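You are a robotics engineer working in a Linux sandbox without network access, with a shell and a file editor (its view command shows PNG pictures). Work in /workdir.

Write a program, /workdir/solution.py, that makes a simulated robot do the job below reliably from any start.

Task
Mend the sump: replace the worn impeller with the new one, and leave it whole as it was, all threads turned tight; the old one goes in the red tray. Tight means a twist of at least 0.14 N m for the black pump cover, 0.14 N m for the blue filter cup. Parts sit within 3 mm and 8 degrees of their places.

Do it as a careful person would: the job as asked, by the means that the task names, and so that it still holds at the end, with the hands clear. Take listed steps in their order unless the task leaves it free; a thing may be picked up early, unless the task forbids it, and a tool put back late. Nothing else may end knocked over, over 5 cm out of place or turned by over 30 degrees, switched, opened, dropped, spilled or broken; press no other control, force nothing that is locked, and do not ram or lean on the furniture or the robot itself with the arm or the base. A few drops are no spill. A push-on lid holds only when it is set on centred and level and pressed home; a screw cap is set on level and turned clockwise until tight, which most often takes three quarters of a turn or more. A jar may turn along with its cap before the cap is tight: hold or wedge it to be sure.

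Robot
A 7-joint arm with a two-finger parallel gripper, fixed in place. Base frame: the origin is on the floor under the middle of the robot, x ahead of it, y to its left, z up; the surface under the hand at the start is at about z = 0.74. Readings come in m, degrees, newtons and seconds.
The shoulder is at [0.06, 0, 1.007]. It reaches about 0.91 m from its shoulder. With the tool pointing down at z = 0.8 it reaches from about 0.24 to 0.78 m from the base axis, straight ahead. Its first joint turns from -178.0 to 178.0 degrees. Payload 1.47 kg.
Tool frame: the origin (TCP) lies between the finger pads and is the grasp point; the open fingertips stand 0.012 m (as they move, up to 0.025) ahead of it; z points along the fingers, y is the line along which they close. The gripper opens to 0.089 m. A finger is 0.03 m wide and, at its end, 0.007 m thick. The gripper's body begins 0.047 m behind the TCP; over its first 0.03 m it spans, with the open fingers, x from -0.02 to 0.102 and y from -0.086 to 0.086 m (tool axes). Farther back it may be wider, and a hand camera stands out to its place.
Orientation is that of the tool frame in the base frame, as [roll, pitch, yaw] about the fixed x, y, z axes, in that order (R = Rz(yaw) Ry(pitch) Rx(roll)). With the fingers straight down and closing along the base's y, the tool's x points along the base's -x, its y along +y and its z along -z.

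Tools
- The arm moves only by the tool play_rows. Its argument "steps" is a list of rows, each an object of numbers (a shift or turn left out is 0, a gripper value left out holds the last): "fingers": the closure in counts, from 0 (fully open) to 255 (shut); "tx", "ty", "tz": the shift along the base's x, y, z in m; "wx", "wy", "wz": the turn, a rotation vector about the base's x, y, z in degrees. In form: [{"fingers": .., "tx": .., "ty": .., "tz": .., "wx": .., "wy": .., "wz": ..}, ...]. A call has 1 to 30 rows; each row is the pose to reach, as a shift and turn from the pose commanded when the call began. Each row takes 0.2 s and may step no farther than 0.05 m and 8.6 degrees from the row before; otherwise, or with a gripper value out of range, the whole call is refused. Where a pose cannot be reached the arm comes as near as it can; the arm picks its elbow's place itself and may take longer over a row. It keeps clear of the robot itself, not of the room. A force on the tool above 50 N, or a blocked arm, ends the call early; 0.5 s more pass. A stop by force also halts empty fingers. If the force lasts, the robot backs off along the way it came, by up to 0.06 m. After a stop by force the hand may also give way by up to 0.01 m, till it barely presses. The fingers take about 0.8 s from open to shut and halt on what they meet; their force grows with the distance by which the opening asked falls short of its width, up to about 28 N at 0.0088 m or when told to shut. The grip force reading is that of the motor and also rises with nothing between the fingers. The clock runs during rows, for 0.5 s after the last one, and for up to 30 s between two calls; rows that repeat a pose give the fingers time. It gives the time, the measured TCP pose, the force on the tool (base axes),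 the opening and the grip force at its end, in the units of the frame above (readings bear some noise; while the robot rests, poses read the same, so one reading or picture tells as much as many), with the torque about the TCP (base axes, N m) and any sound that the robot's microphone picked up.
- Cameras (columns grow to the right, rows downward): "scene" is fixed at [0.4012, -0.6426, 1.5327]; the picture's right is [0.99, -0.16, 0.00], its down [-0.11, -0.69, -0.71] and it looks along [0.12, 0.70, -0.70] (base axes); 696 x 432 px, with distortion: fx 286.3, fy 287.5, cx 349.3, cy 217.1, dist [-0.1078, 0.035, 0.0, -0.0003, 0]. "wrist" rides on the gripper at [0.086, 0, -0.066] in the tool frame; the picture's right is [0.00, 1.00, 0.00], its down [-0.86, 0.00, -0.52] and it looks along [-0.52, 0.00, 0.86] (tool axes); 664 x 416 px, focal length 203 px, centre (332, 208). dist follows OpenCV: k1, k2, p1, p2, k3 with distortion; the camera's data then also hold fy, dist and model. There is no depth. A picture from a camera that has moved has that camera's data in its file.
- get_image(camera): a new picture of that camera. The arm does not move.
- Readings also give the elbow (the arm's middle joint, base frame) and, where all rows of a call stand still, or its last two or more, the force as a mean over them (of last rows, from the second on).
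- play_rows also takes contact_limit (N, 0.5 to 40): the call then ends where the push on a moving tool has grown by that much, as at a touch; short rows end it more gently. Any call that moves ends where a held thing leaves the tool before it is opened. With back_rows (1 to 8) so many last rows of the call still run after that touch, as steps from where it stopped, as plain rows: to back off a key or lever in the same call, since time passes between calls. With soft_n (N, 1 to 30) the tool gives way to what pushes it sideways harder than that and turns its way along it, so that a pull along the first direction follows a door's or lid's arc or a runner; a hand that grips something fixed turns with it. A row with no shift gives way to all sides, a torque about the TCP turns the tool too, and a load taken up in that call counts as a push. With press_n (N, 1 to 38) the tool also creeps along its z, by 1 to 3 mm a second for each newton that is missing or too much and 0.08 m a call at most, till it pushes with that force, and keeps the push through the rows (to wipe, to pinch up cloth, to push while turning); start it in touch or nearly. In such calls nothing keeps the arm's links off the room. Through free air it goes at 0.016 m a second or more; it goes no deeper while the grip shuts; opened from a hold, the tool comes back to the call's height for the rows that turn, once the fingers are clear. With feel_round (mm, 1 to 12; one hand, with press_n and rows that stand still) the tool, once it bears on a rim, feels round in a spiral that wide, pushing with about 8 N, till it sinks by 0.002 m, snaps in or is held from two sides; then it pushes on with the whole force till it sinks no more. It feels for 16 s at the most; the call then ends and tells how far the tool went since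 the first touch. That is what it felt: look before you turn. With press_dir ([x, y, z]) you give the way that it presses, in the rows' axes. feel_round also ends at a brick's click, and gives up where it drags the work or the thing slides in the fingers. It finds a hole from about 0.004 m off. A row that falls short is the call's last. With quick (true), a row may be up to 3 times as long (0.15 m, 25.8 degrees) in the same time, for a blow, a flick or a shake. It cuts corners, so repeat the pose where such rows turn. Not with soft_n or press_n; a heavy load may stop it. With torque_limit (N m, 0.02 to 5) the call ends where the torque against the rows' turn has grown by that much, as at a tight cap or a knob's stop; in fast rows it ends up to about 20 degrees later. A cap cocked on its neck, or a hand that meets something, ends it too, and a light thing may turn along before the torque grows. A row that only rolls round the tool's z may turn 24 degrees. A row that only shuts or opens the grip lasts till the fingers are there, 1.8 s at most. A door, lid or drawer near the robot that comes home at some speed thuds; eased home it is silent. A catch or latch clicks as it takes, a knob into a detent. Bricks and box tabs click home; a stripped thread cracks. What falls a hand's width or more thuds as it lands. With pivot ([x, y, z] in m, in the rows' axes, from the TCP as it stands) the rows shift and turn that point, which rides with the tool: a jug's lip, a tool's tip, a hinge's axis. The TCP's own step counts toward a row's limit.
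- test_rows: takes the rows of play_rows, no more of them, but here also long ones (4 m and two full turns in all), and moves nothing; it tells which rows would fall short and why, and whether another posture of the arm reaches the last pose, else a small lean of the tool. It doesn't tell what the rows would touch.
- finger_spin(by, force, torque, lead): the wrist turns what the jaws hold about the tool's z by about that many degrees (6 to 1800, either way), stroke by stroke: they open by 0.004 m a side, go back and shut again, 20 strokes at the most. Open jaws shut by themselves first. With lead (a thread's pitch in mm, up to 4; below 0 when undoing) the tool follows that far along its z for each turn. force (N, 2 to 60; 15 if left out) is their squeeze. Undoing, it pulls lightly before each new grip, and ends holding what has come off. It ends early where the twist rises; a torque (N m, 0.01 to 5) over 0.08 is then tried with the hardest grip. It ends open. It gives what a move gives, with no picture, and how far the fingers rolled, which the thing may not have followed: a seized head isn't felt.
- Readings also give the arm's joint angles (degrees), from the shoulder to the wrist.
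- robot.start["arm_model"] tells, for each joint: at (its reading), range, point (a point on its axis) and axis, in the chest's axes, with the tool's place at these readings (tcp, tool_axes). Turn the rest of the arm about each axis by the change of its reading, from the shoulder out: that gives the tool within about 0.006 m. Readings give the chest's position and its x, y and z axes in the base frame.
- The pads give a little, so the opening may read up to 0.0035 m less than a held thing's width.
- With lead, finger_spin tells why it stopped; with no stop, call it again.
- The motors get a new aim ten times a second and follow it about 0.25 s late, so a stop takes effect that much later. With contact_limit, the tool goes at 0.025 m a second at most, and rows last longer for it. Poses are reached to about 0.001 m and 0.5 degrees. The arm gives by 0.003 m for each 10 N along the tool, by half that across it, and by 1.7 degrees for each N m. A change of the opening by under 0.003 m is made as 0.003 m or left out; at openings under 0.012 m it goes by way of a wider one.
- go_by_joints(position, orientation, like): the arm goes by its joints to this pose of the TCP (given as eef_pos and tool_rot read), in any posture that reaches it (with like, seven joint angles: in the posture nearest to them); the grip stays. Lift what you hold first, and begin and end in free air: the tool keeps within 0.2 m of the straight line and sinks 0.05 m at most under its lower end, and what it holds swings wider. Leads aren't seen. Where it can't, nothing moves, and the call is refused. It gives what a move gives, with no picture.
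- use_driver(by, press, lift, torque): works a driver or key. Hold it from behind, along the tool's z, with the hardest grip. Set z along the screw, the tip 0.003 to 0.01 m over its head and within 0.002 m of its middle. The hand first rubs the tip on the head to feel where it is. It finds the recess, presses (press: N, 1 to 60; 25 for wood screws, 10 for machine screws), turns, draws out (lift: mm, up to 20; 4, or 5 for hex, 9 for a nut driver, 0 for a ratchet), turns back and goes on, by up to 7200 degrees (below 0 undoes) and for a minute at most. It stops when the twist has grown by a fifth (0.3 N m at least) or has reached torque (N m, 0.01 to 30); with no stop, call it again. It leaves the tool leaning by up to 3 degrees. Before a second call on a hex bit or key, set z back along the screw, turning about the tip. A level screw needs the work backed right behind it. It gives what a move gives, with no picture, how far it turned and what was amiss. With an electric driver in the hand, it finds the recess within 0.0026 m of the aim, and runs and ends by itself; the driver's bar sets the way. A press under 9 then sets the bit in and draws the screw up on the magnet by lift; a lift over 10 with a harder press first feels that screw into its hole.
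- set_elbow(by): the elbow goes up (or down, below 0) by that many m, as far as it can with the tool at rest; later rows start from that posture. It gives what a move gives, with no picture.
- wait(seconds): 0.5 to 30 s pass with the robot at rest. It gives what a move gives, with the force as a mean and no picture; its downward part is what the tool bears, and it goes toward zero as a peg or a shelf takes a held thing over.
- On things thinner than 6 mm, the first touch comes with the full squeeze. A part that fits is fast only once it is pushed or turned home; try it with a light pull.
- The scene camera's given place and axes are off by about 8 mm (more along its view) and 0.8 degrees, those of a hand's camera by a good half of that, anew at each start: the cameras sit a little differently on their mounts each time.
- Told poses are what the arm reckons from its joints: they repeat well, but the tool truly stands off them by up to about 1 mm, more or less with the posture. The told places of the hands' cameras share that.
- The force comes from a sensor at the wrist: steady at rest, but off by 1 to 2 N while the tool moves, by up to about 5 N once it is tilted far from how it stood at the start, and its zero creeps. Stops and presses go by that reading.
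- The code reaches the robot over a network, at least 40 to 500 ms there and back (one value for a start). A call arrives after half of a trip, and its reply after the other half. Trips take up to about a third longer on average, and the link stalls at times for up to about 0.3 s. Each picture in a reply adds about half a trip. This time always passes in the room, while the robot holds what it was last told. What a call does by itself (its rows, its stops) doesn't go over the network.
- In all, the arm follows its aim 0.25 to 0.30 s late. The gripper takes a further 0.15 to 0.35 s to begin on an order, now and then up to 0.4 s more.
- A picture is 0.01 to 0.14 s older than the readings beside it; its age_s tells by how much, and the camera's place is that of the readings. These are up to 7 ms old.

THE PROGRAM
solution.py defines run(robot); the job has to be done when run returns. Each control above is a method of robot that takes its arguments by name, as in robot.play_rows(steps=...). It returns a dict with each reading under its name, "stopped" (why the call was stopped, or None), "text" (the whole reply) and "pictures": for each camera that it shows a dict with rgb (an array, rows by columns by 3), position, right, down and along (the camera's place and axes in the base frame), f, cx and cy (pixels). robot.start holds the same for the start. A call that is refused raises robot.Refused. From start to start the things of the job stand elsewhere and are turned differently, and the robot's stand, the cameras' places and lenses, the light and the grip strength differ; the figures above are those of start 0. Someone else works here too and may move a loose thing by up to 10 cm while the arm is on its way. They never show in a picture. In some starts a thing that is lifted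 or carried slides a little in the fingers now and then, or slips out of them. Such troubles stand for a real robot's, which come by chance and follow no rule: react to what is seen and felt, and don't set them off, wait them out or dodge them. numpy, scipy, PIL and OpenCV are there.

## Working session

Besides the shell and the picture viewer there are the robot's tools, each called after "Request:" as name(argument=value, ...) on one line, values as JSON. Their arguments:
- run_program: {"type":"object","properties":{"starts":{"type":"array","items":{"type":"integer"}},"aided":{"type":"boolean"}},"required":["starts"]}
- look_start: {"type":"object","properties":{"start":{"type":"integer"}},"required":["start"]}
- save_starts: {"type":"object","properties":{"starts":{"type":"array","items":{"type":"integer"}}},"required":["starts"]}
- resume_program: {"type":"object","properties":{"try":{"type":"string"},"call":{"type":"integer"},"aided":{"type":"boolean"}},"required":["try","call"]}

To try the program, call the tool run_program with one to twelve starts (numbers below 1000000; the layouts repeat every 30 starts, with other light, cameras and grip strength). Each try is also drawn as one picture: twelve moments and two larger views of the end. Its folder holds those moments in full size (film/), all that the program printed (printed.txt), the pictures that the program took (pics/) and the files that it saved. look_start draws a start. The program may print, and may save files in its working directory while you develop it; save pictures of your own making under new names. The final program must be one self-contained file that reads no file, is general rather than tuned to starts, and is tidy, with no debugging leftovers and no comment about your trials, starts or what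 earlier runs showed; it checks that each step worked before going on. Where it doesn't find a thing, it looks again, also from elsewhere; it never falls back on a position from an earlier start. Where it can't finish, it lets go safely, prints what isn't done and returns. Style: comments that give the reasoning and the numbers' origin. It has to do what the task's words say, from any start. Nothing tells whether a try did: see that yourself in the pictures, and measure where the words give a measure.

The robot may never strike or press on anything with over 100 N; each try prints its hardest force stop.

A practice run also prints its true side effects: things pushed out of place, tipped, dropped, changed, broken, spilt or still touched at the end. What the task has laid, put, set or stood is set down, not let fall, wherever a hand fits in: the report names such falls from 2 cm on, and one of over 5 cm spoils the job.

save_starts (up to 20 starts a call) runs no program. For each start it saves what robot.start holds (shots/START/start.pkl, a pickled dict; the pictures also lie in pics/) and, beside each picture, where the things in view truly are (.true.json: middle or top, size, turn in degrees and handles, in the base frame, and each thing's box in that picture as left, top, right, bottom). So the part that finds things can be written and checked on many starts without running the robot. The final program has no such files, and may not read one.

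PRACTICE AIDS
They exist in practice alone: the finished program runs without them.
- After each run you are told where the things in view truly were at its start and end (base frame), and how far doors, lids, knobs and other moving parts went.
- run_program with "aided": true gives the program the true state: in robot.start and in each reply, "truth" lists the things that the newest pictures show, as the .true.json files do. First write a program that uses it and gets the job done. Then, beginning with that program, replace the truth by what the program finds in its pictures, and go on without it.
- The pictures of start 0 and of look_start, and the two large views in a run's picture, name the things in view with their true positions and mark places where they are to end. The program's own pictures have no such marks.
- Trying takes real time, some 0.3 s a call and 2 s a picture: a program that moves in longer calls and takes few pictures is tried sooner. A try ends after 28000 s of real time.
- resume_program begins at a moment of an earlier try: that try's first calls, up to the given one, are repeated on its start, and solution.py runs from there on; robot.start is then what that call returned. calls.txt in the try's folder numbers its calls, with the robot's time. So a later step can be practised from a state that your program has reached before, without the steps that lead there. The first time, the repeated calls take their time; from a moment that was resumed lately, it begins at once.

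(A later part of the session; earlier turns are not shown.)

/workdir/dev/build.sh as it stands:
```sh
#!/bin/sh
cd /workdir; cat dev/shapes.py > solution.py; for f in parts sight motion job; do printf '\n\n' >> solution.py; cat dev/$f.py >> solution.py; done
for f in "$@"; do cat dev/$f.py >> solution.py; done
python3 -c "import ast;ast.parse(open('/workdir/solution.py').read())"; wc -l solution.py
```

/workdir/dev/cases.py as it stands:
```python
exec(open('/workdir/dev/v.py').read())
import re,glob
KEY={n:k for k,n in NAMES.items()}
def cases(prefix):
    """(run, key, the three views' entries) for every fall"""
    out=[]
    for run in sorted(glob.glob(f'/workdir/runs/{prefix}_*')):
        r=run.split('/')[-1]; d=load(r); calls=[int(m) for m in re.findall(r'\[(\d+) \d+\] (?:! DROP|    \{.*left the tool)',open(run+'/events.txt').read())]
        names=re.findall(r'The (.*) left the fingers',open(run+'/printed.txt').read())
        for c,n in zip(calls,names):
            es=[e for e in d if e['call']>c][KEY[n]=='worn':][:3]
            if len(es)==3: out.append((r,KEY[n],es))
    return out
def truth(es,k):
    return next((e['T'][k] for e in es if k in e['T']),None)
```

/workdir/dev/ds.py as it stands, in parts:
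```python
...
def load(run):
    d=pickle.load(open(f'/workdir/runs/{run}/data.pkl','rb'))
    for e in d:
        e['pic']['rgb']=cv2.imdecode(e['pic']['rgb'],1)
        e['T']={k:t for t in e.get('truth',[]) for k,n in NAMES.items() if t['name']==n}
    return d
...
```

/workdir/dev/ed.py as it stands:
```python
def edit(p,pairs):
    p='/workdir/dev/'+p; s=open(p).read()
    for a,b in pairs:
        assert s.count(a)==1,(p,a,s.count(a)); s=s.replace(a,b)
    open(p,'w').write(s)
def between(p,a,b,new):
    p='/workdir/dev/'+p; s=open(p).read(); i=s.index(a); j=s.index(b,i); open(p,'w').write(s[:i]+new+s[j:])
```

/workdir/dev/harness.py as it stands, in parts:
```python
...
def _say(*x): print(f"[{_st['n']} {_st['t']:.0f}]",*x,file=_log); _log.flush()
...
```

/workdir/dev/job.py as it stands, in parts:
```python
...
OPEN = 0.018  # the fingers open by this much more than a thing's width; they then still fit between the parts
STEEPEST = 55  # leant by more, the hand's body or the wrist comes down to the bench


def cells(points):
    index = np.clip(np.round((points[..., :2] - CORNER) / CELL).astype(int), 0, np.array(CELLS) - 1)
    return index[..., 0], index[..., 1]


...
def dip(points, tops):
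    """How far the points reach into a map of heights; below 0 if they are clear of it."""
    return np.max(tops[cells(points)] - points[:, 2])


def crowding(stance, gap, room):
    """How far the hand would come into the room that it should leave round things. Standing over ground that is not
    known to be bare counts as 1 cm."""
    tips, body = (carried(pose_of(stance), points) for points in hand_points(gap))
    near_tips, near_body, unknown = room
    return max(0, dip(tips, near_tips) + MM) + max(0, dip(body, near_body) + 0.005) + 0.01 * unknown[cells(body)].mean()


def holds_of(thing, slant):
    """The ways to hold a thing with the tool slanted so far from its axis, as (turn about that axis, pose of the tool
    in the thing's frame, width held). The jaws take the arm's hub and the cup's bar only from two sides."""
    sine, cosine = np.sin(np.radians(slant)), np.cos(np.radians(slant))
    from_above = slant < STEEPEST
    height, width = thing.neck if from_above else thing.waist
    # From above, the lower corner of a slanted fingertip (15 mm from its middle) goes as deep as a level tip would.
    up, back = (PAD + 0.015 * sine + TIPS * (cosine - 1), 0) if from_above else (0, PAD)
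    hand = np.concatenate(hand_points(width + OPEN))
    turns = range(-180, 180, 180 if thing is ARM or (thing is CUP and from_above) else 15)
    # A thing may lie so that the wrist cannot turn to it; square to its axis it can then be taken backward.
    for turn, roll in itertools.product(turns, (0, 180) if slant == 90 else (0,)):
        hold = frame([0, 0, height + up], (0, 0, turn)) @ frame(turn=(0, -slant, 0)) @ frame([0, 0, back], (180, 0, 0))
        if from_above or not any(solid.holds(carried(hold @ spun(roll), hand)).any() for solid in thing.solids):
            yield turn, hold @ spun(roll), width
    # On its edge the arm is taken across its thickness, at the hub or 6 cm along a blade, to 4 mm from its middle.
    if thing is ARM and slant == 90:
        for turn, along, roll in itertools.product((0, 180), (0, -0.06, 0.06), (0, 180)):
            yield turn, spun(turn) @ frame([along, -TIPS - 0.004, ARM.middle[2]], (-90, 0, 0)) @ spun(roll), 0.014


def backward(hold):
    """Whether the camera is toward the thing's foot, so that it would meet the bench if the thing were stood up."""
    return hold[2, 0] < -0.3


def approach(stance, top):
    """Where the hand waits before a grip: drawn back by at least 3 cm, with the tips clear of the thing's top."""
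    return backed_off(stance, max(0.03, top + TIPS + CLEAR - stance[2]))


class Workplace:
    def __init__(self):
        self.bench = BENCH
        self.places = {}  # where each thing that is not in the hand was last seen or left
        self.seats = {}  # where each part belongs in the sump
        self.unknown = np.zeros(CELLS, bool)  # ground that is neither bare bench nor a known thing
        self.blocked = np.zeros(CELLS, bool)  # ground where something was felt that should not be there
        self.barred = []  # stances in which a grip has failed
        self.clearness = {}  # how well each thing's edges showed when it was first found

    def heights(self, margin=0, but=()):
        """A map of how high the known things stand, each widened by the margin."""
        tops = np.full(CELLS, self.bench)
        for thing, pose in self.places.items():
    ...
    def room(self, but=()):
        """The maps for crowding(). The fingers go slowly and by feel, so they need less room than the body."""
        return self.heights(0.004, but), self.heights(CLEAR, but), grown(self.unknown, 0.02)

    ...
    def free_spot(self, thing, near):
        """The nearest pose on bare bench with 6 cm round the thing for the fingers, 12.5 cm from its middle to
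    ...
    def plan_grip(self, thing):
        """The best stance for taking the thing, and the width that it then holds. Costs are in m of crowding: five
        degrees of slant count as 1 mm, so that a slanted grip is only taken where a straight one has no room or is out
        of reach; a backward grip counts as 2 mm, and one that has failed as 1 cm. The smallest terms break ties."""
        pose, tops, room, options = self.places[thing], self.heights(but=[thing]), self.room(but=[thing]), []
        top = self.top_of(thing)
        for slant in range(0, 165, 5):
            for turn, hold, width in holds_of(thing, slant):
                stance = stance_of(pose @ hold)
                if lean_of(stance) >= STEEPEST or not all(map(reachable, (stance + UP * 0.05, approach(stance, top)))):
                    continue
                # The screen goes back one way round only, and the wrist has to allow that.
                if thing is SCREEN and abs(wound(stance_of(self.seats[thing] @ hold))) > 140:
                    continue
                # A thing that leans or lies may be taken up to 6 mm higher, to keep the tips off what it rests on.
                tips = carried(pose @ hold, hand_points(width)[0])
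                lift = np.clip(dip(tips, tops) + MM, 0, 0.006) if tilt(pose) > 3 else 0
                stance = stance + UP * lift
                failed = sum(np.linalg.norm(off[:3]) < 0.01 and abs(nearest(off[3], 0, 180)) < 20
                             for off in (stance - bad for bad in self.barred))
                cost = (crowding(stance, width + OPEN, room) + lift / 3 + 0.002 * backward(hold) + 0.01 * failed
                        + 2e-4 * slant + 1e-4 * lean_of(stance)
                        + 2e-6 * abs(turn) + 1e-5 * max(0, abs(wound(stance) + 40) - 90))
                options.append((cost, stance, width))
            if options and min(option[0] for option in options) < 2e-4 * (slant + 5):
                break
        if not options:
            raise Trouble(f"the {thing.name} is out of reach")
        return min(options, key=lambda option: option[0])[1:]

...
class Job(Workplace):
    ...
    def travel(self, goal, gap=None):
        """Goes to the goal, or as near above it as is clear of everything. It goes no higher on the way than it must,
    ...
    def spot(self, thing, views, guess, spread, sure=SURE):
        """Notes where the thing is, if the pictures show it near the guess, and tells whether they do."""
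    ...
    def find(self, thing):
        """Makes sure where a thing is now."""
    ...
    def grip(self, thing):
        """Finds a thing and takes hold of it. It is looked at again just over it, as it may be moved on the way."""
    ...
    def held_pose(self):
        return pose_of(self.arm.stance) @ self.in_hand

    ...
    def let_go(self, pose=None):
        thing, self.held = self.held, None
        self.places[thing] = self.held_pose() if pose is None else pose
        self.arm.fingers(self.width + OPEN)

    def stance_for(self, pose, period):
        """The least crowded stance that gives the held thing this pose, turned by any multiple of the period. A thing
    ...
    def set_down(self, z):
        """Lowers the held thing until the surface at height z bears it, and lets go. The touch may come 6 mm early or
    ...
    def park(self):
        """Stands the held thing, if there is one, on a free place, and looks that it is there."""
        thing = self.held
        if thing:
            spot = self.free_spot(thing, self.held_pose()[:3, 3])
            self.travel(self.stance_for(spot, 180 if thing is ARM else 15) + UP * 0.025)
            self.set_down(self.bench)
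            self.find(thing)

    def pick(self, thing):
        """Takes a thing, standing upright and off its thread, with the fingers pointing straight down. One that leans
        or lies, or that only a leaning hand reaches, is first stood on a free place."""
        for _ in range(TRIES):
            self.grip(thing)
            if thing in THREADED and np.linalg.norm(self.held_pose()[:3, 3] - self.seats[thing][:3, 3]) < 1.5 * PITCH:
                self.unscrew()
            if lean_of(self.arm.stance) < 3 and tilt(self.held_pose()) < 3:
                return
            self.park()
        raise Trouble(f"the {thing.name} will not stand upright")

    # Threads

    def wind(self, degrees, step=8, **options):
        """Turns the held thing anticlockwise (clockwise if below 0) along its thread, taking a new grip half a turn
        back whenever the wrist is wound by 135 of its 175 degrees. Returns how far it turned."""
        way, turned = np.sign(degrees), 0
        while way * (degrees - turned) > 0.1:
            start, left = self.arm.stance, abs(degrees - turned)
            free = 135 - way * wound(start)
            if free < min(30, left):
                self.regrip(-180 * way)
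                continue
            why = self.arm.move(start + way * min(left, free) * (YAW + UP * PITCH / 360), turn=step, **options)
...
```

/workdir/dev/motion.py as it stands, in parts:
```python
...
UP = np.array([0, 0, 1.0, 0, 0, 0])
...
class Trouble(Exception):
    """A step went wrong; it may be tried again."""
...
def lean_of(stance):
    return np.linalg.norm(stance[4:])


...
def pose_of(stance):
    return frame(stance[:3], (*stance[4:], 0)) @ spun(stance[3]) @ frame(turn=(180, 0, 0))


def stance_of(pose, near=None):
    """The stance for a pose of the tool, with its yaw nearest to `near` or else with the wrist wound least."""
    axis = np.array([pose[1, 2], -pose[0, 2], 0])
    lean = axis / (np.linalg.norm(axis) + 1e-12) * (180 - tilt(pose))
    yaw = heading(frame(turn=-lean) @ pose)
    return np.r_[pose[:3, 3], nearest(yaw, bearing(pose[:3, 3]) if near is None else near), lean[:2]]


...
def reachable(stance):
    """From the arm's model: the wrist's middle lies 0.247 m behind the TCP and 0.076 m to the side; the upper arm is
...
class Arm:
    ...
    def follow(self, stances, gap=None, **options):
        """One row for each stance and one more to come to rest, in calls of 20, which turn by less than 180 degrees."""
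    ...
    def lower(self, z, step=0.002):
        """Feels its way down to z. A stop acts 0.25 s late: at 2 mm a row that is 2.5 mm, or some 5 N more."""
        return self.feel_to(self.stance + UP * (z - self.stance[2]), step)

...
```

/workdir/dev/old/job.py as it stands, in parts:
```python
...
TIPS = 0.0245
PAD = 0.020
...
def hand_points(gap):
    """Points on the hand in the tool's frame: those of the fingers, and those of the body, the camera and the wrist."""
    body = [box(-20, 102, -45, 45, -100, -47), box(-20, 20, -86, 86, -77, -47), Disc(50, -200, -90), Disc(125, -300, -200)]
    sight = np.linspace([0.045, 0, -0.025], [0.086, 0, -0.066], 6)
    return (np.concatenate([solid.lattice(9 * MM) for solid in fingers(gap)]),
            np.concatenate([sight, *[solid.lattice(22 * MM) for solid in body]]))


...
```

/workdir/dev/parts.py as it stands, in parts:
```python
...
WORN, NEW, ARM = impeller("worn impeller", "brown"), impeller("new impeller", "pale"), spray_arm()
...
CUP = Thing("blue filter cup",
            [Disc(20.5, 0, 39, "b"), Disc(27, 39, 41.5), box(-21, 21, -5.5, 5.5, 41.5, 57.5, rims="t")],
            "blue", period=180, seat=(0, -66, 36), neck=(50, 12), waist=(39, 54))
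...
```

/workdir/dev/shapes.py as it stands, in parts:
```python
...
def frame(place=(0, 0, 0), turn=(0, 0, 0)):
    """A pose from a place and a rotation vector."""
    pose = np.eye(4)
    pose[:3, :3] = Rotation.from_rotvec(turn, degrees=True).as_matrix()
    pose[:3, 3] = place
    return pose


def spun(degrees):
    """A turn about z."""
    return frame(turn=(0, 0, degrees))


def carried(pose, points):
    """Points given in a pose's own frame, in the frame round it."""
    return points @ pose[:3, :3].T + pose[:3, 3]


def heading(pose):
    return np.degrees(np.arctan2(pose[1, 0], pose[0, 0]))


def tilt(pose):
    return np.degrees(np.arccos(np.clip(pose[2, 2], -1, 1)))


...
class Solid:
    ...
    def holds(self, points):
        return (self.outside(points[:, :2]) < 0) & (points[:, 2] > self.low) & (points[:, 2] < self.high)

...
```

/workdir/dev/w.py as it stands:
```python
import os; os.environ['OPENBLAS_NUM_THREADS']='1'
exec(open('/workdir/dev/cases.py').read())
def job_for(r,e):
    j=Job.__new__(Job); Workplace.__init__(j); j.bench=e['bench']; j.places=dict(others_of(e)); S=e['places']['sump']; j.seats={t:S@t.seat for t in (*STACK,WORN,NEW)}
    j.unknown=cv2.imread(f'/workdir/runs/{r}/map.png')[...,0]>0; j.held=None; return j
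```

```bash
cd /workdir; awk '/take_off grey/{f=1} f{print}' runs/031_start47/events.txt | cut -c1-200 | head -70
```

```text
[51 92] > take_off grey spray arm
[53 96]   loc arm 1 sp 0.015 q 0.53 [0.6496, -0.3607, 0.8641] yaw -90.2 tilt 0.0 d [-0.0, 0.2, 0.0] err [-0.4, -0.7, 0.1] y -90.0 t 0 1.0s
[53 96] > plan_grip grey spray arm
[53 96] < plan_grip [  0.6496  -0.3607   0.8821 -90.1932   0.       0.       0.047 ] 
[55 98]   loc arm 1 sp 0.006 q 0.54 [0.6496, -0.3607, 0.8641] yaw -90.5 tilt 0.0 d [-0.0, -0.0, -0.0] err [-0.4, -0.7, 0.1] y -90.0 t 0 1.1s
[59 104]   loc arm 1 sp 0.004 q 0.52 [0.6499, -0.3608, 0.8641] yaw -90.2 tilt 0.0 d [0.3, -0.2, 0.0] err [-0.1, -0.8, 0.1] y -90.0 t 0 0.9s
[61 109]     {} row 9: the held thing left the tool; the commanded pose is n [] [0.6203, -0.2052, 0.9121] [0.1, 0.3, 0.1]
[61 109] ! take_off stopped in row 9: the held thing left the tool; the commanded pose is now the measured one
[62 110] > take_off grey spray arm
[69 120]   loc arm 3 sp 0.13 q 0.11 [0.6695, -0.1422, 0.7481] yaw -103.8 tilt 0.0 d [48.7, 63.2, 0.0] err [12.5, 23.8, -47.9] y -107.0 t 161 13.8s
[69 120]   loc arm 3 sp 0.003 q 0.09 [0.6498, -0.3607, 0.8633] yaw -90.6 tilt 0.0 d [0.2, 0.1, -0.8] err [-7.2, -194.7, 67.3] y -107.0 t 161 1.8s
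[69 120]   loc arm 3 sp 0.13 q 0.31 [0.6567, -0.1681, 0.7962] yaw -107.2 tilt 18.6 d [35.9, 37.3, 48.1] err [-0.3, -2.1, 0.2] y -107.0 t 161 17.8s
[69 120]   loc arm 3 sp 0.05 q 0.14 [0.6499, -0.3611, 0.8478] yaw -90.6 tilt 1.5 d [0.3, -0.2, -1.3] err [-7.1, -195.1, 51.8] y -107.0 t 161 3.5s
[69 120]   loc arm 3 sp 0.13 q 0.48 [0.6568, -0.1662, 0.797] yaw -106.7 tilt 163.8 d [36.0, 39.2, 48.9] err [-0.2, -0.2, 1.0] y -107.0 t 161 8.8s
[69 120]   loc arm 3 sp 0.012 q 0.51 [0.6571, -0.1669, 0.7956] yaw -107.0 tilt 162.1 d [0.3, -0.7, -1.4] err [0.1, -0.9, -0.4] y -107.0 t 161 3.3s
[69 120]   loc arm 3 sp 0.012 q 0.30 [0.6571, -0.1663, 0.7959] yaw -106.8 tilt 17.1 d [0.2, -0.1, -1.0] err [0.1, -0.3, -0.1] y -107.0 t 161 3.7s
[76 164]   loc arm 3 sp 0.015 q 0.56 [0.6572, -0.1666, 0.7975] yaw -107.3 tilt 158.6 d [0.0, 0.3, 1.9] err [0.2, -0.6, 1.5] y -107.0 t 161 7.8s
[76 164]   loc arm 3 sp 0.13 q 0.09 [0.6565, -0.1662, 0.7481] yaw -106.5 tilt 0.0 d [-0.6, 0.7, 0.0] err [-0.5, -0.2, -47.9] y -107.0 t 161 10.5s
[76 164]   loc arm 3 sp 0.003 q 0.05 [0.6505, -0.3603, 0.8643] yaw -106.6 tilt 0.0 d [0.9, 0.6, 0.2] err [-6.5, -194.3, 68.3] y -107.0 t 161 1.3s
[76 164]   loc arm 3 sp 0.13 q 0.34 [0.6571, -0.1669, 0.7976] yaw -107.4 tilt 21.4 d [-0.0, -0.0, 49.5] err [0.1, -0.9, 1.6] y -107.0 t 161 15.5s
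[76 164]   loc arm 3 sp 0.05 q 0.30 [0.5899, -0.3863, 0.8311] yaw -125.4 tilt 28.0 d [-59.7, -25.4, -18.0] err [-67.1, -220.3, 35.1] y -107.0 t 161 3.7s
[76 164]   loc arm 3 sp 0.13 q 0.25 [0.6804, -0.127, 0.7682] yaw -108.0 tilt 80.0 d [23.2, 39.9, 20.1] err [23.4, 39.0, -27.8] y -107.0 t 161 11.1s
[76 164]   loc arm 3 sp 0.012 q 0.56 [0.6572, -0.1665, 0.7974] yaw -107.3 tilt 158.7 d [0.0, 0.1, -0.0] err [0.2, -0.5, 1.4] y -107.0 t 161 4.2s
[76 164]   loc arm 3 sp 0.012 q 0.34 [0.6571, -0.1669, 0.7975] yaw -107.3 tilt 21.4 d [-0.1, -0.3, 0.1] err [0.1, -0.9, 1.5] y -107.0 t 161 4.6s
[76 164] > plan_grip grey spray arm
[76 164] < plan_grip [   0.6518   -0.1691    0.8184 -102.1075    9.3576  -14.769     0.047 ] 
[79 201]   loc arm 1 sp 0.006 q 0.55 [0.6563, -0.1671, 0.7975] yaw -107.1 tilt 158.6 d [-0.9, -0.5, 0.0] err [-0.7, -1.1, 1.5] y -107.0 t 161 0.7s
[83 209]   loc arm 1 sp 0.008 q 0.56 [0.656, -0.1678, 0.7967] yaw -107.1 tilt 160.6 d [-0.3, -0.7, -0.8] err [-1.0, -1.8, 0.7] y -107.0 t 161 2.0s
[84 212]     {} row 3: the held thing left the tool; the commanded pose is n [] [0.6512, -0.1687, 0.8562] [0.4, 0.1, -0.3]
[84 212] ! take_off stopped in row 3: the held thing left the tool; the commanded pose is now the measured one
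[85 214] > take_off grey spray arm
[92 225]   loc arm 3 sp 0.015 q 0.11 [0.6571, -0.1676, 0.8344] yaw -107.2 tilt 160.8 d [0.5, -0.4, -0.2] err [40.1, -46.6, 82.4] y -121.0 t 173 6.3s
[92 225]   loc arm 3 sp 0.13 q 0.32 [0.6202, -0.1234, 0.7481] yaw -122.3 tilt 0.0 d [-36.5, 43.8, 0.0] err [3.2, -2.4, -3.9] y -121.0 t 173 5.4s
[92 225]   loc arm 3 sp 0.003 q 0.06 [0.6504, -0.3602, 0.8649] yaw -107.1 tilt 0.0 d [0.8, 0.6, 0.8] err [33.4, -239.2, 112.9] y -121.0 t 173 0.7s
[92 225]   loc arm 3 sp 0.13 q 0.33 [0.6203, -0.1238, 0.7481] yaw -122.3 tilt 3.7 d [-36.4, 43.4, 0.0] err [3.3, -2.8, -3.9] y -121.0 t 173 8.6s
[92 225]   loc arm 3 sp 0.05 q 0.30 [0.5977, -0.3964, 0.8314] yaw -106.0 tilt 32.5 d [-51.9, -35.5, -17.7] err [-19.3, -275.4, 79.4] y -121.0 t 173 3.5s
[92 225]   loc arm 3 sp 0.13 q 0.55 [0.6204, -0.1236, 0.7481] yaw -122.3 tilt 176.3 d [-36.3, 43.6, 0.0] err [3.4, -2.6, -3.9] y -121.0 t 173 7.8s
[92 225]   loc arm 3 sp 0.012 q 0.55 [0.6204, -0.1236, 0.7481] yaw -122.3 tilt 176.5 d [-0.0, 0.0, -0.0] err [3.4, -2.6, -3.9] y -121.0 t 173 3.7s
[92 225]   loc arm 3 sp 0.012 q 0.33 [0.6203, -0.1238, 0.7481] yaw -122.4 tilt 3.7 d [-0.1, -0.2, -0.0] err [3.3, -2.8, -3.9] y -121.0 t 173 4.1s
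[99 270]   loc arm 3 sp 0.015 q 0.58 [0.6204, -0.1234, 0.7484] yaw -122.3 tilt 176.2 d [-0.0, 0.2, 0.3] err [3.4, -2.4, -3.6] y -121.0 t 173 8.9s
[99 270]   loc arm 3 sp 0.13 q 0.32 [0.62, -0.1234, 0.7481] yaw -122.4 tilt 0.0 d [-0.3, 0.2, 0.0] err [3.0, -2.4, -3.9] y -121.0 t 173 9.3s
[99 270]   loc arm 3 sp 0.003 q 0.02 [0.6503, -0.3605, 0.8648] yaw -121.9 tilt 0.0 d [0.7, 0.3, 0.7] err [33.3, -239.5, 112.8] y -121.0 t 173 1.3s
[99 270]   loc arm 3 sp 0.13 q 0.34 [0.6204, -0.1236, 0.7485] yaw -122.3 tilt 4.6 d [0.0, 0.0, 0.4] err [3.4, -2.6, -3.5] y -121.0 t 173 13.6s
[99 270]   loc arm 3 sp 0.05 q 0.19 [0.6022, -0.3473, 0.8442] yaw -98.4 tilt 22.9 d [-47.4, 13.5, -4.9] err [-14.8, -226.3, 92.2] y -121.0 t 173 3.8s
[99 270]   loc arm 3 sp 0.13 q 0.34 [0.6204, -0.1236, 0.7485] yaw -122.3 tilt 4.6 d [0.0, 0.0, 0.4] err [3.4, -2.6, -3.5] y -121.0 t 173 9.3s
[99 270]   loc arm 3 sp 0.012 q 0.57 [0.6204, -0.1236, 0.7485] yaw -122.3 tilt 174.9 d [0.0, -0.2, 0.1] err [3.4, -2.6, -3.5] y -121.0 t 173 3.8s
[99 270]   loc arm 3 sp 0.012 q 0.34 [0.6204, -0.1236, 0.7485] yaw -122.3 tilt 4.9 d [0.1, -0.2, 0.2] err [3.4, -2.6, -3.5] y -121.0 t 173 4.4s
[99 270] > plan_grip grey spray arm
[99 270] < plan_grip [  0.6238  -0.1155   0.7706  56.8364 -23.1604  10.4758   0.047 ] 
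[101 302]   loc arm 1 sp 0.006 q 0.55 [0.6192, -0.124, 0.7484] yaw -122.2 tilt 176.2 d [-1.2, -0.6, 0.0] err [2.2, -3.0, -3.6] y -121.0 t 173 0.4s
[105 308]   loc arm 1 sp 0.008 q 0.56 [0.6175, -0.1232, 0.7475] yaw -122.2 tilt 178.9 d [-1.7, 0.8, -0.9] err [-1.5, -0.2, -0.5] y -122.0 t 180 0.9s
[108 314]   loc arm 1 sp 0.01 q 0.74 [0.5913, -0.0427, 0.897] yaw -108.0 tilt 120.6 d [-0.0, -0.1, -0.3] err [-0.7, -0.7, -1.0] y -108.0 t 120 0.2s
[109 318] ! take_off nothing bears the grey spray arm
[112 322]   loc arm 1 sp 0.01 q 0.69 [0.5909, -0.0427, 0.8959] yaw -108.0 tilt 128.2 d [-0.1, -0.1, -0.1] err [-1.1, -0.7, -1.1] y -108.0 t 128 0.2s
[116 331]   loc arm 1 sp 0.01 q 0.64 [0.5917, -0.0393, 0.8857] yaw -108.5 tilt 134.3 d [0.1, -0.0, 0.2] err [-0.3, -0.3, -0.3] y -109.0 t 133 0.2s
[121 345]   loc arm 1 sp 0.01 q 0.69 [0.5863, -0.0529, 0.8768] yaw 72.8 tilt 139.9 d [-1.1, -0.1, 3.0] err [-0.7, -0.9, 2.8] y 73.0 t 140 0.2s
[126 355]   loc arm 1 sp 0.01 q 0.69 [0.5848, -0.0672, 0.8599] yaw 54.7 tilt 146.1 d [0.1, 0.1, -0.1] err [-1.2, -1.2, 2.9] y 55.0 t 146 0.1s
[130 369]     {'contact_limit': 3.5} row 15: touch; the commanded pose now lies on the row's line [] [0.5905, -0.0522, 0.7715] [-0.4, -0.2, 0.6]
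```

View /workdir/runs/031_start47/film.png

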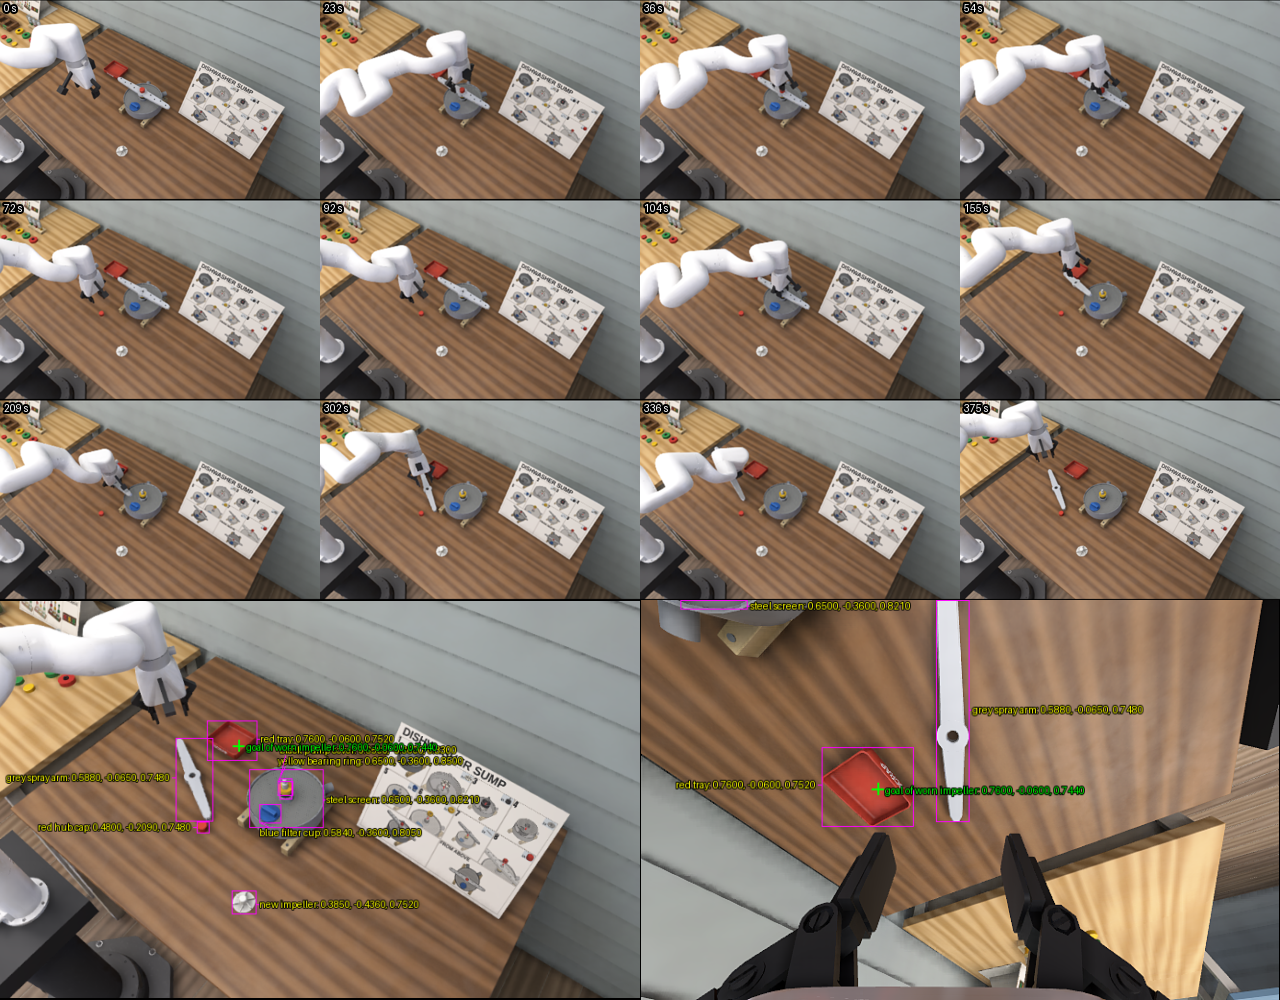

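```bash
cd /workdir; cat > /tmp/e.py <<'EOF'
exec(open('/workdir/dev/ed.py').read())
edit('job.py',[
('''STEEPEST = 55  # leant by more, the hand's body or the wrist comes down to the bench
''','''STEEPEST = 55  # leant by more, the hand's body or the wrist comes down to the bench
BLADE = 0.125  # where the arm is held to be turned over; the tip beyond then swings through between the fingers
PINCH = np.array([-0.009, 0, TIPS - 0.006])  # the middle of the corner of the pads that a leaning hand gets onto a blade
'''),
('''            yield turn, spun(turn) @ frame([along, -TIPS - 0.004, ARM.middle[2]], (-90, 0, 0)) @ spun(roll), 0.014
''','''            yield turn, spun(turn) @ frame([along, -TIPS - 0.004, ARM.middle[2]], (-90, 0, 0)) @ spun(roll), 0.014
    # Upside down it is taken near a tip, where it is 25 mm wide, with the hand leaning out over that tip.
    if thing is ARM and slant == 135:
        for turn in (0, 180):
            yield turn, spun(turn) @ frame([-BLADE, 0, 0.007], (0, 45, 0)) @ frame(-PINCH), 0.025


def by_a_tip(hold):
    return abs(hold[0, 3]) > BLADE


def somersault(pose, stance):
    """The stances that turn the arm end over end where it lies, from a grip near one tip. For the first 105 degrees
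    the hand turns along, and the other tip skims 3 mm over the bench. Then that tip trails on the bench, by 4 cm so
    that it cannot jam, and makes the blade swivel between the pads while the hand comes back toward upright."""
    hand, half = pose_of(stance), ARM.radius
    start = carried(hand, PINCH)
    out = (start - pose[:3, 3]) * [1, 1, 0]
    out /= np.linalg.norm(out)
    for angle in range(3, 175, 3):
        sine, cosine = np.sin(np.radians(angle)), np.cos(np.radians(angle))
        foot, turn = (np.interp(angle, [0, 105, 180], ends) for ends in ([-half, half + 0.04, half], [0, 105, 65]))
        rise = (half + BLADE) * sine + 0.009 * (abs(cosine) - 1) + 0.003
        pinch = start + out * (foot + (half + BLADE) * cosine - BLADE) + [0, 0, rise]
        yield stance_of(frame(pinch, np.cross(out, [0, 0, turn])) @ frame(-start) @ hand, stance[3])
'''),
('''        for slant in range(0, 165, 5):
''','''        for slant in range(0, 185, 5):
'''),
('''                failed = sum(''','''                way = [stance, *somersault(pose, stance)][::3] if by_a_tip(hold) else [stance]
                if by_a_tip(hold) and (top > self.bench + 0.03 or not all(map(reachable, way))):
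                    continue
                failed = sum('''),
('''                cost = (crowding(stance, width + OPEN, room) + lift / 3 + 0.002 * backward(hold) + 0.01 * failed
                        + 2e-4 * slant + 1e-4 * lean_of(stance)
''','''                cost = (max(crowding(stage, width + OPEN, room) for stage in way) + lift / 3 + 0.01 * failed
                        + 0.002 * backward(hold) + 2e-4 * slant + 1e-4 * lean_of(stance)
'''),
])
EOF
python3 /tmp/e.py; cat > dev/t10.py <<'EOF'
exec(open("/workdir/dev/w.py").read())
FL=frame(2*ARM.middle,(180,0,0))
# pure reach: arm middle at distance r, heading h from the bearing
for r in (.32,.38,.44,.5,.56,.6):
    s=''
    for h in range(0,180,10):
        pose=frame([.06+r,0,.74],(0,0,h))@FL; n=0
        for turn,hold,w in holds_of(ARM,135):
            if by_a_tip(hold):
                st=stance_of(pose@hold); n+=all(map(reachable,[st,approach(st,.756),*somersault(pose,st)]))
        s+=f' {h}:{n}'
    print(r,s)
for r in sorted(glob.glob('/workdir/runs/030_*')):
    r=r.split('/')[-1]; d=load(r)
    es=[e for e in d if e['held']=='grey spray arm']
    for e in (es[0],es[-1]):
        j=job_for(r,e); j.places.pop(ARM,None); out=[]
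        for near in ([.6,.0],[.5,-.3],[.6,-.5]):
            j.places.pop(ARM,None); spot=j.free_spot(ARM,np.array(near)); j.places[ARM]=spot@FL
            s,w=j.plan_grip(ARM); out.append((spot[:2,3].round(2).tolist(),w))
        print(r,out)
EOF
python3 dev/t10.py
```

```text
0.32  0:0 10:0 20:0 30:0 40:0 50:1 60:1 70:1 80:2 90:2 100:2 110:1 120:1 130:1 140:0 150:0 160:0 170:0
0.38  0:0 10:0 20:0 30:0 40:0 50:1 60:1 70:1 80:2 90:2 100:2 110:1 120:1 130:1 140:0 150:0 160:0 170:0
0.44  0:0 10:0 20:0 30:0 40:0 50:1 60:1 70:1 80:2 90:2 100:2 110:1 120:1 130:1 140:0 150:0 160:0 170:0
0.5  0:0 10:0 20:0 30:0 40:0 50:1 60:1 70:1 80:2 90:2 100:2 110:1 120:1 130:1 140:0 150:0 160:0 170:0
0.56  0:0 10:0 20:0 30:0 40:0 50:0 60:0 70:1 80:2 90:2 100:2 110:1 120:0 130:0 140:0 150:0 160:0 170:0
0.6  0:0 10:0 20:0 30:0 40:0 50:0 60:0 70:0 80:1 90:2 100:1 110:0 120:0 130:0 140:0 150:0 160:0 170:0
030_start30 [([0.58, 0.05], np.float64(0.047)), ([0.43, -0.33], np.float64(0.047)), ([0.47, -0.43], np.float64(0.047))]
030_start30 [([0.58, 0.05], np.float64(0.047)), ([0.43, -0.33], np.float64(0.047)), ([0.47, -0.43], np.float64(0.047))]
030_start31 [([0.6, 0.0], np.float64(0.047)), ([0.41, -0.29], np.float64(0.047)), ([0.41, -0.29], np.float64(0.047))]
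030_start31 [([0.6, 0.0], np.float64(0.047)), ([0.41, -0.3], np.float64(0.047)), ([0.44, -0.46], np.float64(0.047))]
030_start32 [([0.59, 0.05], np.float64(0.047)), ([0.34, -0.3], np.float64(0.047)), ([0.44, -0.46], np.float64(0.047))]
030_start32 [([0.59, 0.05], np.float64(0.047)), ([0.46, -0.44], np.float64(0.047)), ([0.46, -0.44], np.float64(0.047))]
030_start33 [([0.58, 0.1], np.float64(0.047)), ([0.34, -0.31], np.float64(0.047)), ([0.39, -0.5], np.float64(0.047))]
030_start33 [([0.58, 0.1], np.float64(0.047)), ([0.34, -0.31], np.float64(0.047)), ([0.39, -0.5], np.float64(0.047))]
030_start34 [([0.39, 0.0], np.float64(0.047)), ([0.48, -0.32], np.float64(0.047)), ([0.5, -0.4], np.float64(0.047))]
030_start34 [([0.39, 0.0], np.float64(0.047)), ([0.48, -0.32], np.float64(0.047)), ([0.5, -0.4], np.float64(0.047))]
030_start35 [([0.58, 0.05], np.float64(0.047)), ([0.43, -0.33], np.float64(0.047)), ([0.47, -0.43], np.float64(0.047))]
030_start35 [([0.58, 0.05], np.float64(0.047)), ([0.43, -0.33], np.float64(0.047)), ([0.47, -0.43], np.float64(0.047))]
030_start36 [([0.58, 0.15], np.float64(0.047)), ([0.47, -0.39], np.float64(0.047)), ([0.47, -0.43], np.float64(0.047))]
030_start36 [([0.58, 0.15], np.float64(0.047)), ([0.47, -0.32], np.float64(0.047)), ([0.47, -0.43], np.float64(0.047))]
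030_start37 [([0.59, 0.05], np.float64(0.047)), ([0.43, -0.33], np.float64(0.047)), ([0.47, -0.43], np.float64(0.047))]
030_start37 [([0.59, 0.05], np.float64(0.047)), ([0.43, -0.33], np.float64(0.047)), ([0.47, -0.43], np.float64(0.047))]
030_start38 [([0.58, 0.05], np.float64(0.047)), ([0.36, -0.3], np.float64(0.047)), ([0.36, -0.5], np.float64(0.047))]
030_start38 [([0.58, 0.05], np.float64(0.047)), ([0.43, -0.33], np.float64(0.047)), ([0.47, -0.43], np.float64(0.047))]
030_start39 [([0.58, 0.1], np.float64(0.047)), ([0.46, -0.34], np.float64(0.047)), ([0.47, -0.43], np.float64(0.047))]
030_start39 [([0.58, 0.1], np.float64(0.047)), ([0.46, -0.34], np.float64(0.047)), ([0.47, -0.43], np.float64(0.047))]
030_start40 [([0.6, 0.01], np.float64(0.047)), ([0.34, -0.3], np.float64(0.047)), ([0.35, -0.51], np.float64(0.047))]
030_start40 [([0.6, 0.01], np.float64(0.047)), ([0.37, -0.3], np.float64(0.047)), ([0.46, -0.44], np.float64(0.047))]
030_start41 [([0.6, 0.01], np.float64(0.047)), ([0.36, -0.3], np.float64(0.047)), ([0.38, -0.5], np.float64(0.047))]
030_start41 [([0.6, 0.01], np.float64(0.047)), ([0.36, -0.3], np.float64(0.047)), ([0.38, -0.5], np.float64(0.047))]
```

```bash
cd /workdir; cat > /tmp/e.py <<'EOF'
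exec(open('/workdir/dev/ed.py').read())
between('job.py','def holds_of(thing, slant):','def somersault(', '''def holds_of(thing, slant):
    """The ways to hold a thing with the tool slanted so far from its axis, as (turn about that axis, pose of the tool
    in the thing's frame, width held). The jaws take the arm's hub and the cup's bar only from two sides."""
    sine, cosine = np.sin(np.radians(slant)), np.cos(np.radians(slant))
    from_above = slant < STEEPEST
    if thing is ARM and not from_above:
        yield from ((turn, spun(turn) @ hold, width) for hold, width in FALLEN_ARM.get(slant, ()) for turn in (0, 180))
        return
    height, width = thing.neck if from_above else thing.waist
    # From above, the lower corner of a slanted fingertip (15 mm from its middle) goes as deep as a level tip would.
    up, back = (PAD + 0.015 * sine + TIPS * (cosine - 1), 0) if from_above else (0, PAD)
    hand = np.concatenate(hand_points(width + OPEN))
    turns = range(-180, 180, 180 if from_above and thing in (ARM, CUP) else 15)
    # A thing may lie so that the wrist cannot turn to it; square to its axis it can then be taken backward.
    for turn, roll in itertools.product(turns, (0, 180) if slant == 90 else (0,)):
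        hold = frame([0, 0, height + up], (0, 0, turn)) @ frame(turn=(0, -slant, 0)) @ frame([0, 0, back], (180, 0, 0))
        if from_above or not any(solid.holds(carried(hold @ spun(roll), hand)).any() for solid in thing.solids):
            yield turn, hold @ spun(roll), width


def backward(hold):
    """Whether the camera is toward the thing's foot, so that it would meet the bench if the thing were stood up."""
    return hold[2, 0] < -0.3


def by_a_tip(hold):
    return abs(hold[0, 3]) > BLADE


''')
edit('job.py',[
('''PINCH = np.array([-0.009, 0, TIPS - 0.006])  # the middle of the corner of the pads that a leaning hand gets onto a blade
''','''PINCH = np.array([-0.009, 0, TIPS - 0.006])  # the corner of the pads that a leaning hand gets onto a flat blade
# Holds and widths for a spray arm that has rolled over, by the tool's slant. On its edge it is taken across its
# thickness, at the hub or 6 cm along a blade. Upside down it is taken near a tip, with the hand leaning out over that
# tip, or else by the hub, to be moved to where there is room for that.
FALLEN_ARM = {90: [(frame([along, -TIPS - 0.004, ARM.middle[2]], (-90, 0, 0)) @ spun(roll), 0.014)
                   for along in (0, -0.06, 0.06) for roll in (0, 180)],
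              135: [(frame([-BLADE, 0, 0.007], (0, 45, 0)) @ frame(-PINCH), 0.025)],
              180: [(frame([0, 0, 0.010 - PAD]), 0.047)]}
'''),
('''        thing = self.held
        if thing:
            spot = self.free_spot(thing, self.held_pose()[:3, 3])
            self.travel(''','''        thing = self.held
        if thing:
            spot = self.free_spot(thing, self.held_pose()[:3, 3])
            if thing is ARM and tilt(self.held_pose()) > 135:
                # It can be turned over where it lies square to the robot's arm, as it does straight ahead.
                spot = self.free_spot(thing, np.array([0.42, 0])) @ frame(2 * ARM.middle, (180, 0, 0))
            self.travel('''),
('''            if lean_of(self.arm.stance) < 3 and tilt(self.held_pose()) < 3:
                return
            self.park()
        raise Trouble(f"the {thing.name} will not stand upright")
''','''            if lean_of(self.arm.stance) < 3 and tilt(self.held_pose()) < 3:
                return
            if by_a_tip(np.linalg.inv(self.in_hand)):
                self.turn_over()
            self.park()
        raise Trouble(f"the {thing.name} will not stand upright")

    def turn_over(self):
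        """Turns the spray arm, held upside down near a tip, onto its right side. The next grip looks how it lies."""
        pose = self.held_pose()
        why = self.arm.follow(list(somersault(pose, self.arm.stance)))
        if why:
            raise Trouble(f"the spray arm could not be turned over ({why})")
        self.arm.lower(self.arm.stance[2] - 0.04)
        self.astray.add(ARM)
        self.let_go(frame([*pose[:2, 3], self.bench], (0, 0, heading(pose))))
'''),
])
EOF
python3 /tmp/e.py; sed -i 's/for near in (\[.6,.0\],\[.5,-.3\],\[.6,-.5\])/for near in ([.42,0],)/; s/for r in (.32,.38,.44,.5,.56,.6)/for r in ()/' dev/t10.py; sed -i "s/030_\*/0[23][08]_*/" dev/t10.py; python3 dev/t10.py | awk '{printf "%s %s%s %s | ",$1,$2,$3,$4} NR%4==0{print ""}' | sed 's/np.float64//g'
```

```text
Traceback (most recent call last):
  File "/workdir/dev/t10.py", line 16, in <module>
    for e in (es[0],es[-1]):
              ~~^^^
IndexError: list index out of range
```

```bash
cd /workdir; sed -i "s/0\[23\]\[08\]_\*')/030_*')+glob.glob('\/workdir\/runs\/028_*')/" dev/t10.py; python3 dev/t10.py | awk '{printf "%s %s%s %s | ",$1,$2,$3,$4} NR%4==0{print ""}' | sed 's/np.float64//g'
```

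```text
028_start18 [([0.4,0.0], (0.047))] | 028_start18 [([0.4,0.0], (0.047))] | 028_start19 [([0.42,0.0], (0.047))] | 028_start19 [([0.42,0.0], (0.047))] | 
028_start20 [([0.39,0.0], (0.047))] | 028_start20 [([0.39,0.0], (0.047))] | 028_start21 [([0.39,0.0], (0.047))] | 028_start21 [([0.39,0.0], (0.047))] | 
028_start22 [([0.42,0.0], (0.047))] | 028_start22 [([0.42,0.0], (0.047))] | 028_start23 [([0.42,0.0], (0.047))] | 028_start23 [([0.42,0.0], (0.047))] | 
028_start24 [([0.41,0.0], (0.047))] | 028_start24 [([0.41,0.0], (0.047))] | 028_start25 [([0.39,0.0], (0.047))] | 028_start25 [([0.39,0.0], (0.047))] | 
028_start26 [([0.38,0.08], (0.047))] | 028_start26 [([0.38,0.08], (0.047))] | 028_start27 [([0.41,0.0], (0.047))] | 028_start27 [([0.41,0.0], (0.047))] | 
028_start28 [([0.41,0.0], (0.047))] | 028_start28 [([0.41,0.0], (0.047))] | 028_start29 [([0.41,0.0], (0.047))] | 028_start29 [([0.41,0.0], (0.047))] | 
030_start30 [([0.39,0.0], (0.047))] | 030_start30 [([0.39,0.0], (0.047))] | 030_start31 [([0.42,0.0], (0.047))] | 030_start31 [([0.42,0.0], (0.047))] | 
030_start32 [([0.4,0.02], (0.047))] | 030_start32 [([0.4,0.02], (0.047))] | 030_start33 [([0.38,0.08], (0.047))] | 030_start33 [([0.42,0.0], (0.047))] | 
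030_start34 [([0.39,0.0], (0.047))] | 030_start34 [([0.39,0.0], (0.047))] | 030_start35 [([0.39,0.0], (0.047))] | 030_start35 [([0.39,0.0], (0.047))] | 
030_start36 [([0.37,0.08], (0.047))] | 030_start36 [([0.38,0.0], (0.047))] | 030_start37 [([0.39,0.0], (0.047))] | 030_start37 [([0.39,0.0], (0.047))] | 
030_start38 [([0.39,0.0], (0.047))] | 030_start38 [([0.39,0.0], (0.047))] | 030_start39 [([0.4,0.0], (0.047))] | 030_start39 [([0.4,0.0], (0.047))] | 
030_start40 [([0.4,0.02], (0.047))] | 030_start40 [([0.4,0.02], (0.047))] | 030_start41 [([0.4,0.02], (0.047))] | 030_start41 [([0.4,0.02], (0.047))] | 
```

```bash
cd /workdir; cat > /tmp/t.py <<'EOF'
exec(open("/workdir/dev/w.py").read())
FL=frame(2*ARM.middle,(180,0,0))
for r in ('030_start31','030_start34'):
    e=[e for e in load(r) if e['held']=='grey spray arm'][0]; j=job_for(r,e); j.places.pop(ARM,None)
    pose=j.free_spot(ARM,np.array([.42,0]))@FL; room=j.room()
    for turn,hold,w in holds_of(ARM,135):
        st=stance_of(pose@hold); way=[st,*somersault(pose,st)][::3]
        print(st,by_a_tip(hold),hold[:3,3],[int(reachable(s)) for s in way]); print((np.array([crowding(s,w+OPEN,room) for s in way])*1e3).round(1))
        for s in (way[0],way[-1]):
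            tips,body=(carried(pose_of(s),p) for p in hand_points(w+OPEN)); print(dip(tips,room[0]),dip(body,room[1]),room[2][cells(body)].mean())
EOF
python3 /tmp/t.py
```

```text
[  0.419   0.132   0.768 -89.597 -44.999  -0.316] True [-0.132  0.    -0.012] [1, 1, 1, 1, 1, 1, 1, 1, 1, 1, 1, 1, 1, 1, 1, 1, 1, 1, 1, 1]
[1.2 1.  0.9 0.7 0.5 0.1 0.  0.  0.  0.  0.  0.  0.  0.  0.  0.  0.  0.  0.  0. ]
-0.0008859401491341234 -0.047537310037976344 0.111004785
-0.0417489453214579 -0.06968612068750513 0.0
[ 0.421 -0.132  0.768 90.403 44.999  0.316] True [ 0.132 -0.    -0.012] [1, 1, 1, 1, 1, 1, 1, 1, 1, 1, 1, 1, 1, 1, 1, 1, 1, 1, 1, 1]
[0.1 0.  0.  0.  0.  0.  0.  0.  0.  0.  0.  0.  0.  0.  0.  0.2 0.4 0.5 0.6 0.6]
-0.0008859401491341234 -0.030537290487652857 0.0
-0.0417489453214579 -0.06968612068750513 0.055502392
[  0.39    0.132   0.768 -90.007 -45.      0.006] True [-0.132  0.    -0.012] [1, 1, 1, 1, 1, 1, 1, 1, 1, 1, 1, 1, 1, 1, 1, 1, 1, 1, 1, 1]
[0.1 0.  0.  0.  0.  0.  0.  0.  0.  0.  0.  0.  0.  0.  0.  0.  0.  0.  0.  0. ]
-0.0008859733370003564 -0.04753734322584258 0.0
-0.04174897850932424 -0.06968615387537147 0.0
[ 0.39  -0.132  0.768 89.993 45.    -0.006] True [ 0.132 -0.    -0.012] [1, 1, 1, 1, 1, 1, 1, 1, 1, 1, 1, 1, 1, 1, 1, 1, 1, 1, 1, 1]
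[0.1 0.  0.  0.  0.  0.  0.  0.  0.  0.  0.  0.  0.  0.  0.  0.  0.  0.  0.  0. ]
-0.0008859733370003564 -0.04753734322584258 0.0
-0.04174897850932424 -0.06968615387537147 0.0
```

```bash
cd /workdir; cat > /tmp/e.py <<'EOF'
exec(open('/workdir/dev/ed.py').read())
edit('motion.py',[
('''    axis = np.array([pose[1, 2], -pose[0, 2], 0])
    lean = axis / (np.linalg.norm(axis) + 1e-12) * (180 - tilt(pose))
''','''    way = np.arctan2(-pose[0, 2], pose[1, 2])
    lean = np.array([np.cos(way), np.sin(way), 0]) * (180 - tilt(pose))
'''),
])
EOF
python3 /tmp/e.py;  python3 dev/t10.py | awk '{print $4}' | sort | uniq -c
cat > dev/flip.py <<'EOF'


# ---------------- dev: turn the parked arm upside down with the same somersault, then let the program right it ----------------
def _flip(self):
    global holds_of
    real=holds_of
    def fake(thing,slant):
        if slant==0:
            for turn,hold,w in real(ARM,135): yield turn, frame(2*ARM.middle,(180,0,0))@hold, w
    self.pick(ARM); spot=self.free_spot(ARM,np.array([.42,0])); self.travel(self.stance_for(spot,180)+UP*.025); self.set_down(self.bench)
    holds_of=fake
    try: self.grip(ARM)
    finally: holds_of=real
    _say('! FLIP'); self.turn_over()
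    if int(self.robot.start['pictures']['wrist']['rgb'].sum())%2:
        self.find(ARM); j=FALLEN_ARM.pop(135)
        try:
            self.grip(ARM); p=frame([.45,-.25,self.bench],(0,0,20)); 
            spot=self.free_spot(ARM,p[:3,3]); self.travel(self.stance_for(spot@frame(2*ARM.middle,(180,0,0)),180)+UP*.025); self.set_down(self.bench)
        finally: FALLEN_ARM[135]=j
_steps=Job.steps
Job.steps=lambda self:[*_steps(self)[:2],('flip',lambda:_flip(self)),('back',self.put_on,ARM)]
EOF
sh dev/build.sh harness flip
```

```text
     48 0.025)]
1611 solution.py
```

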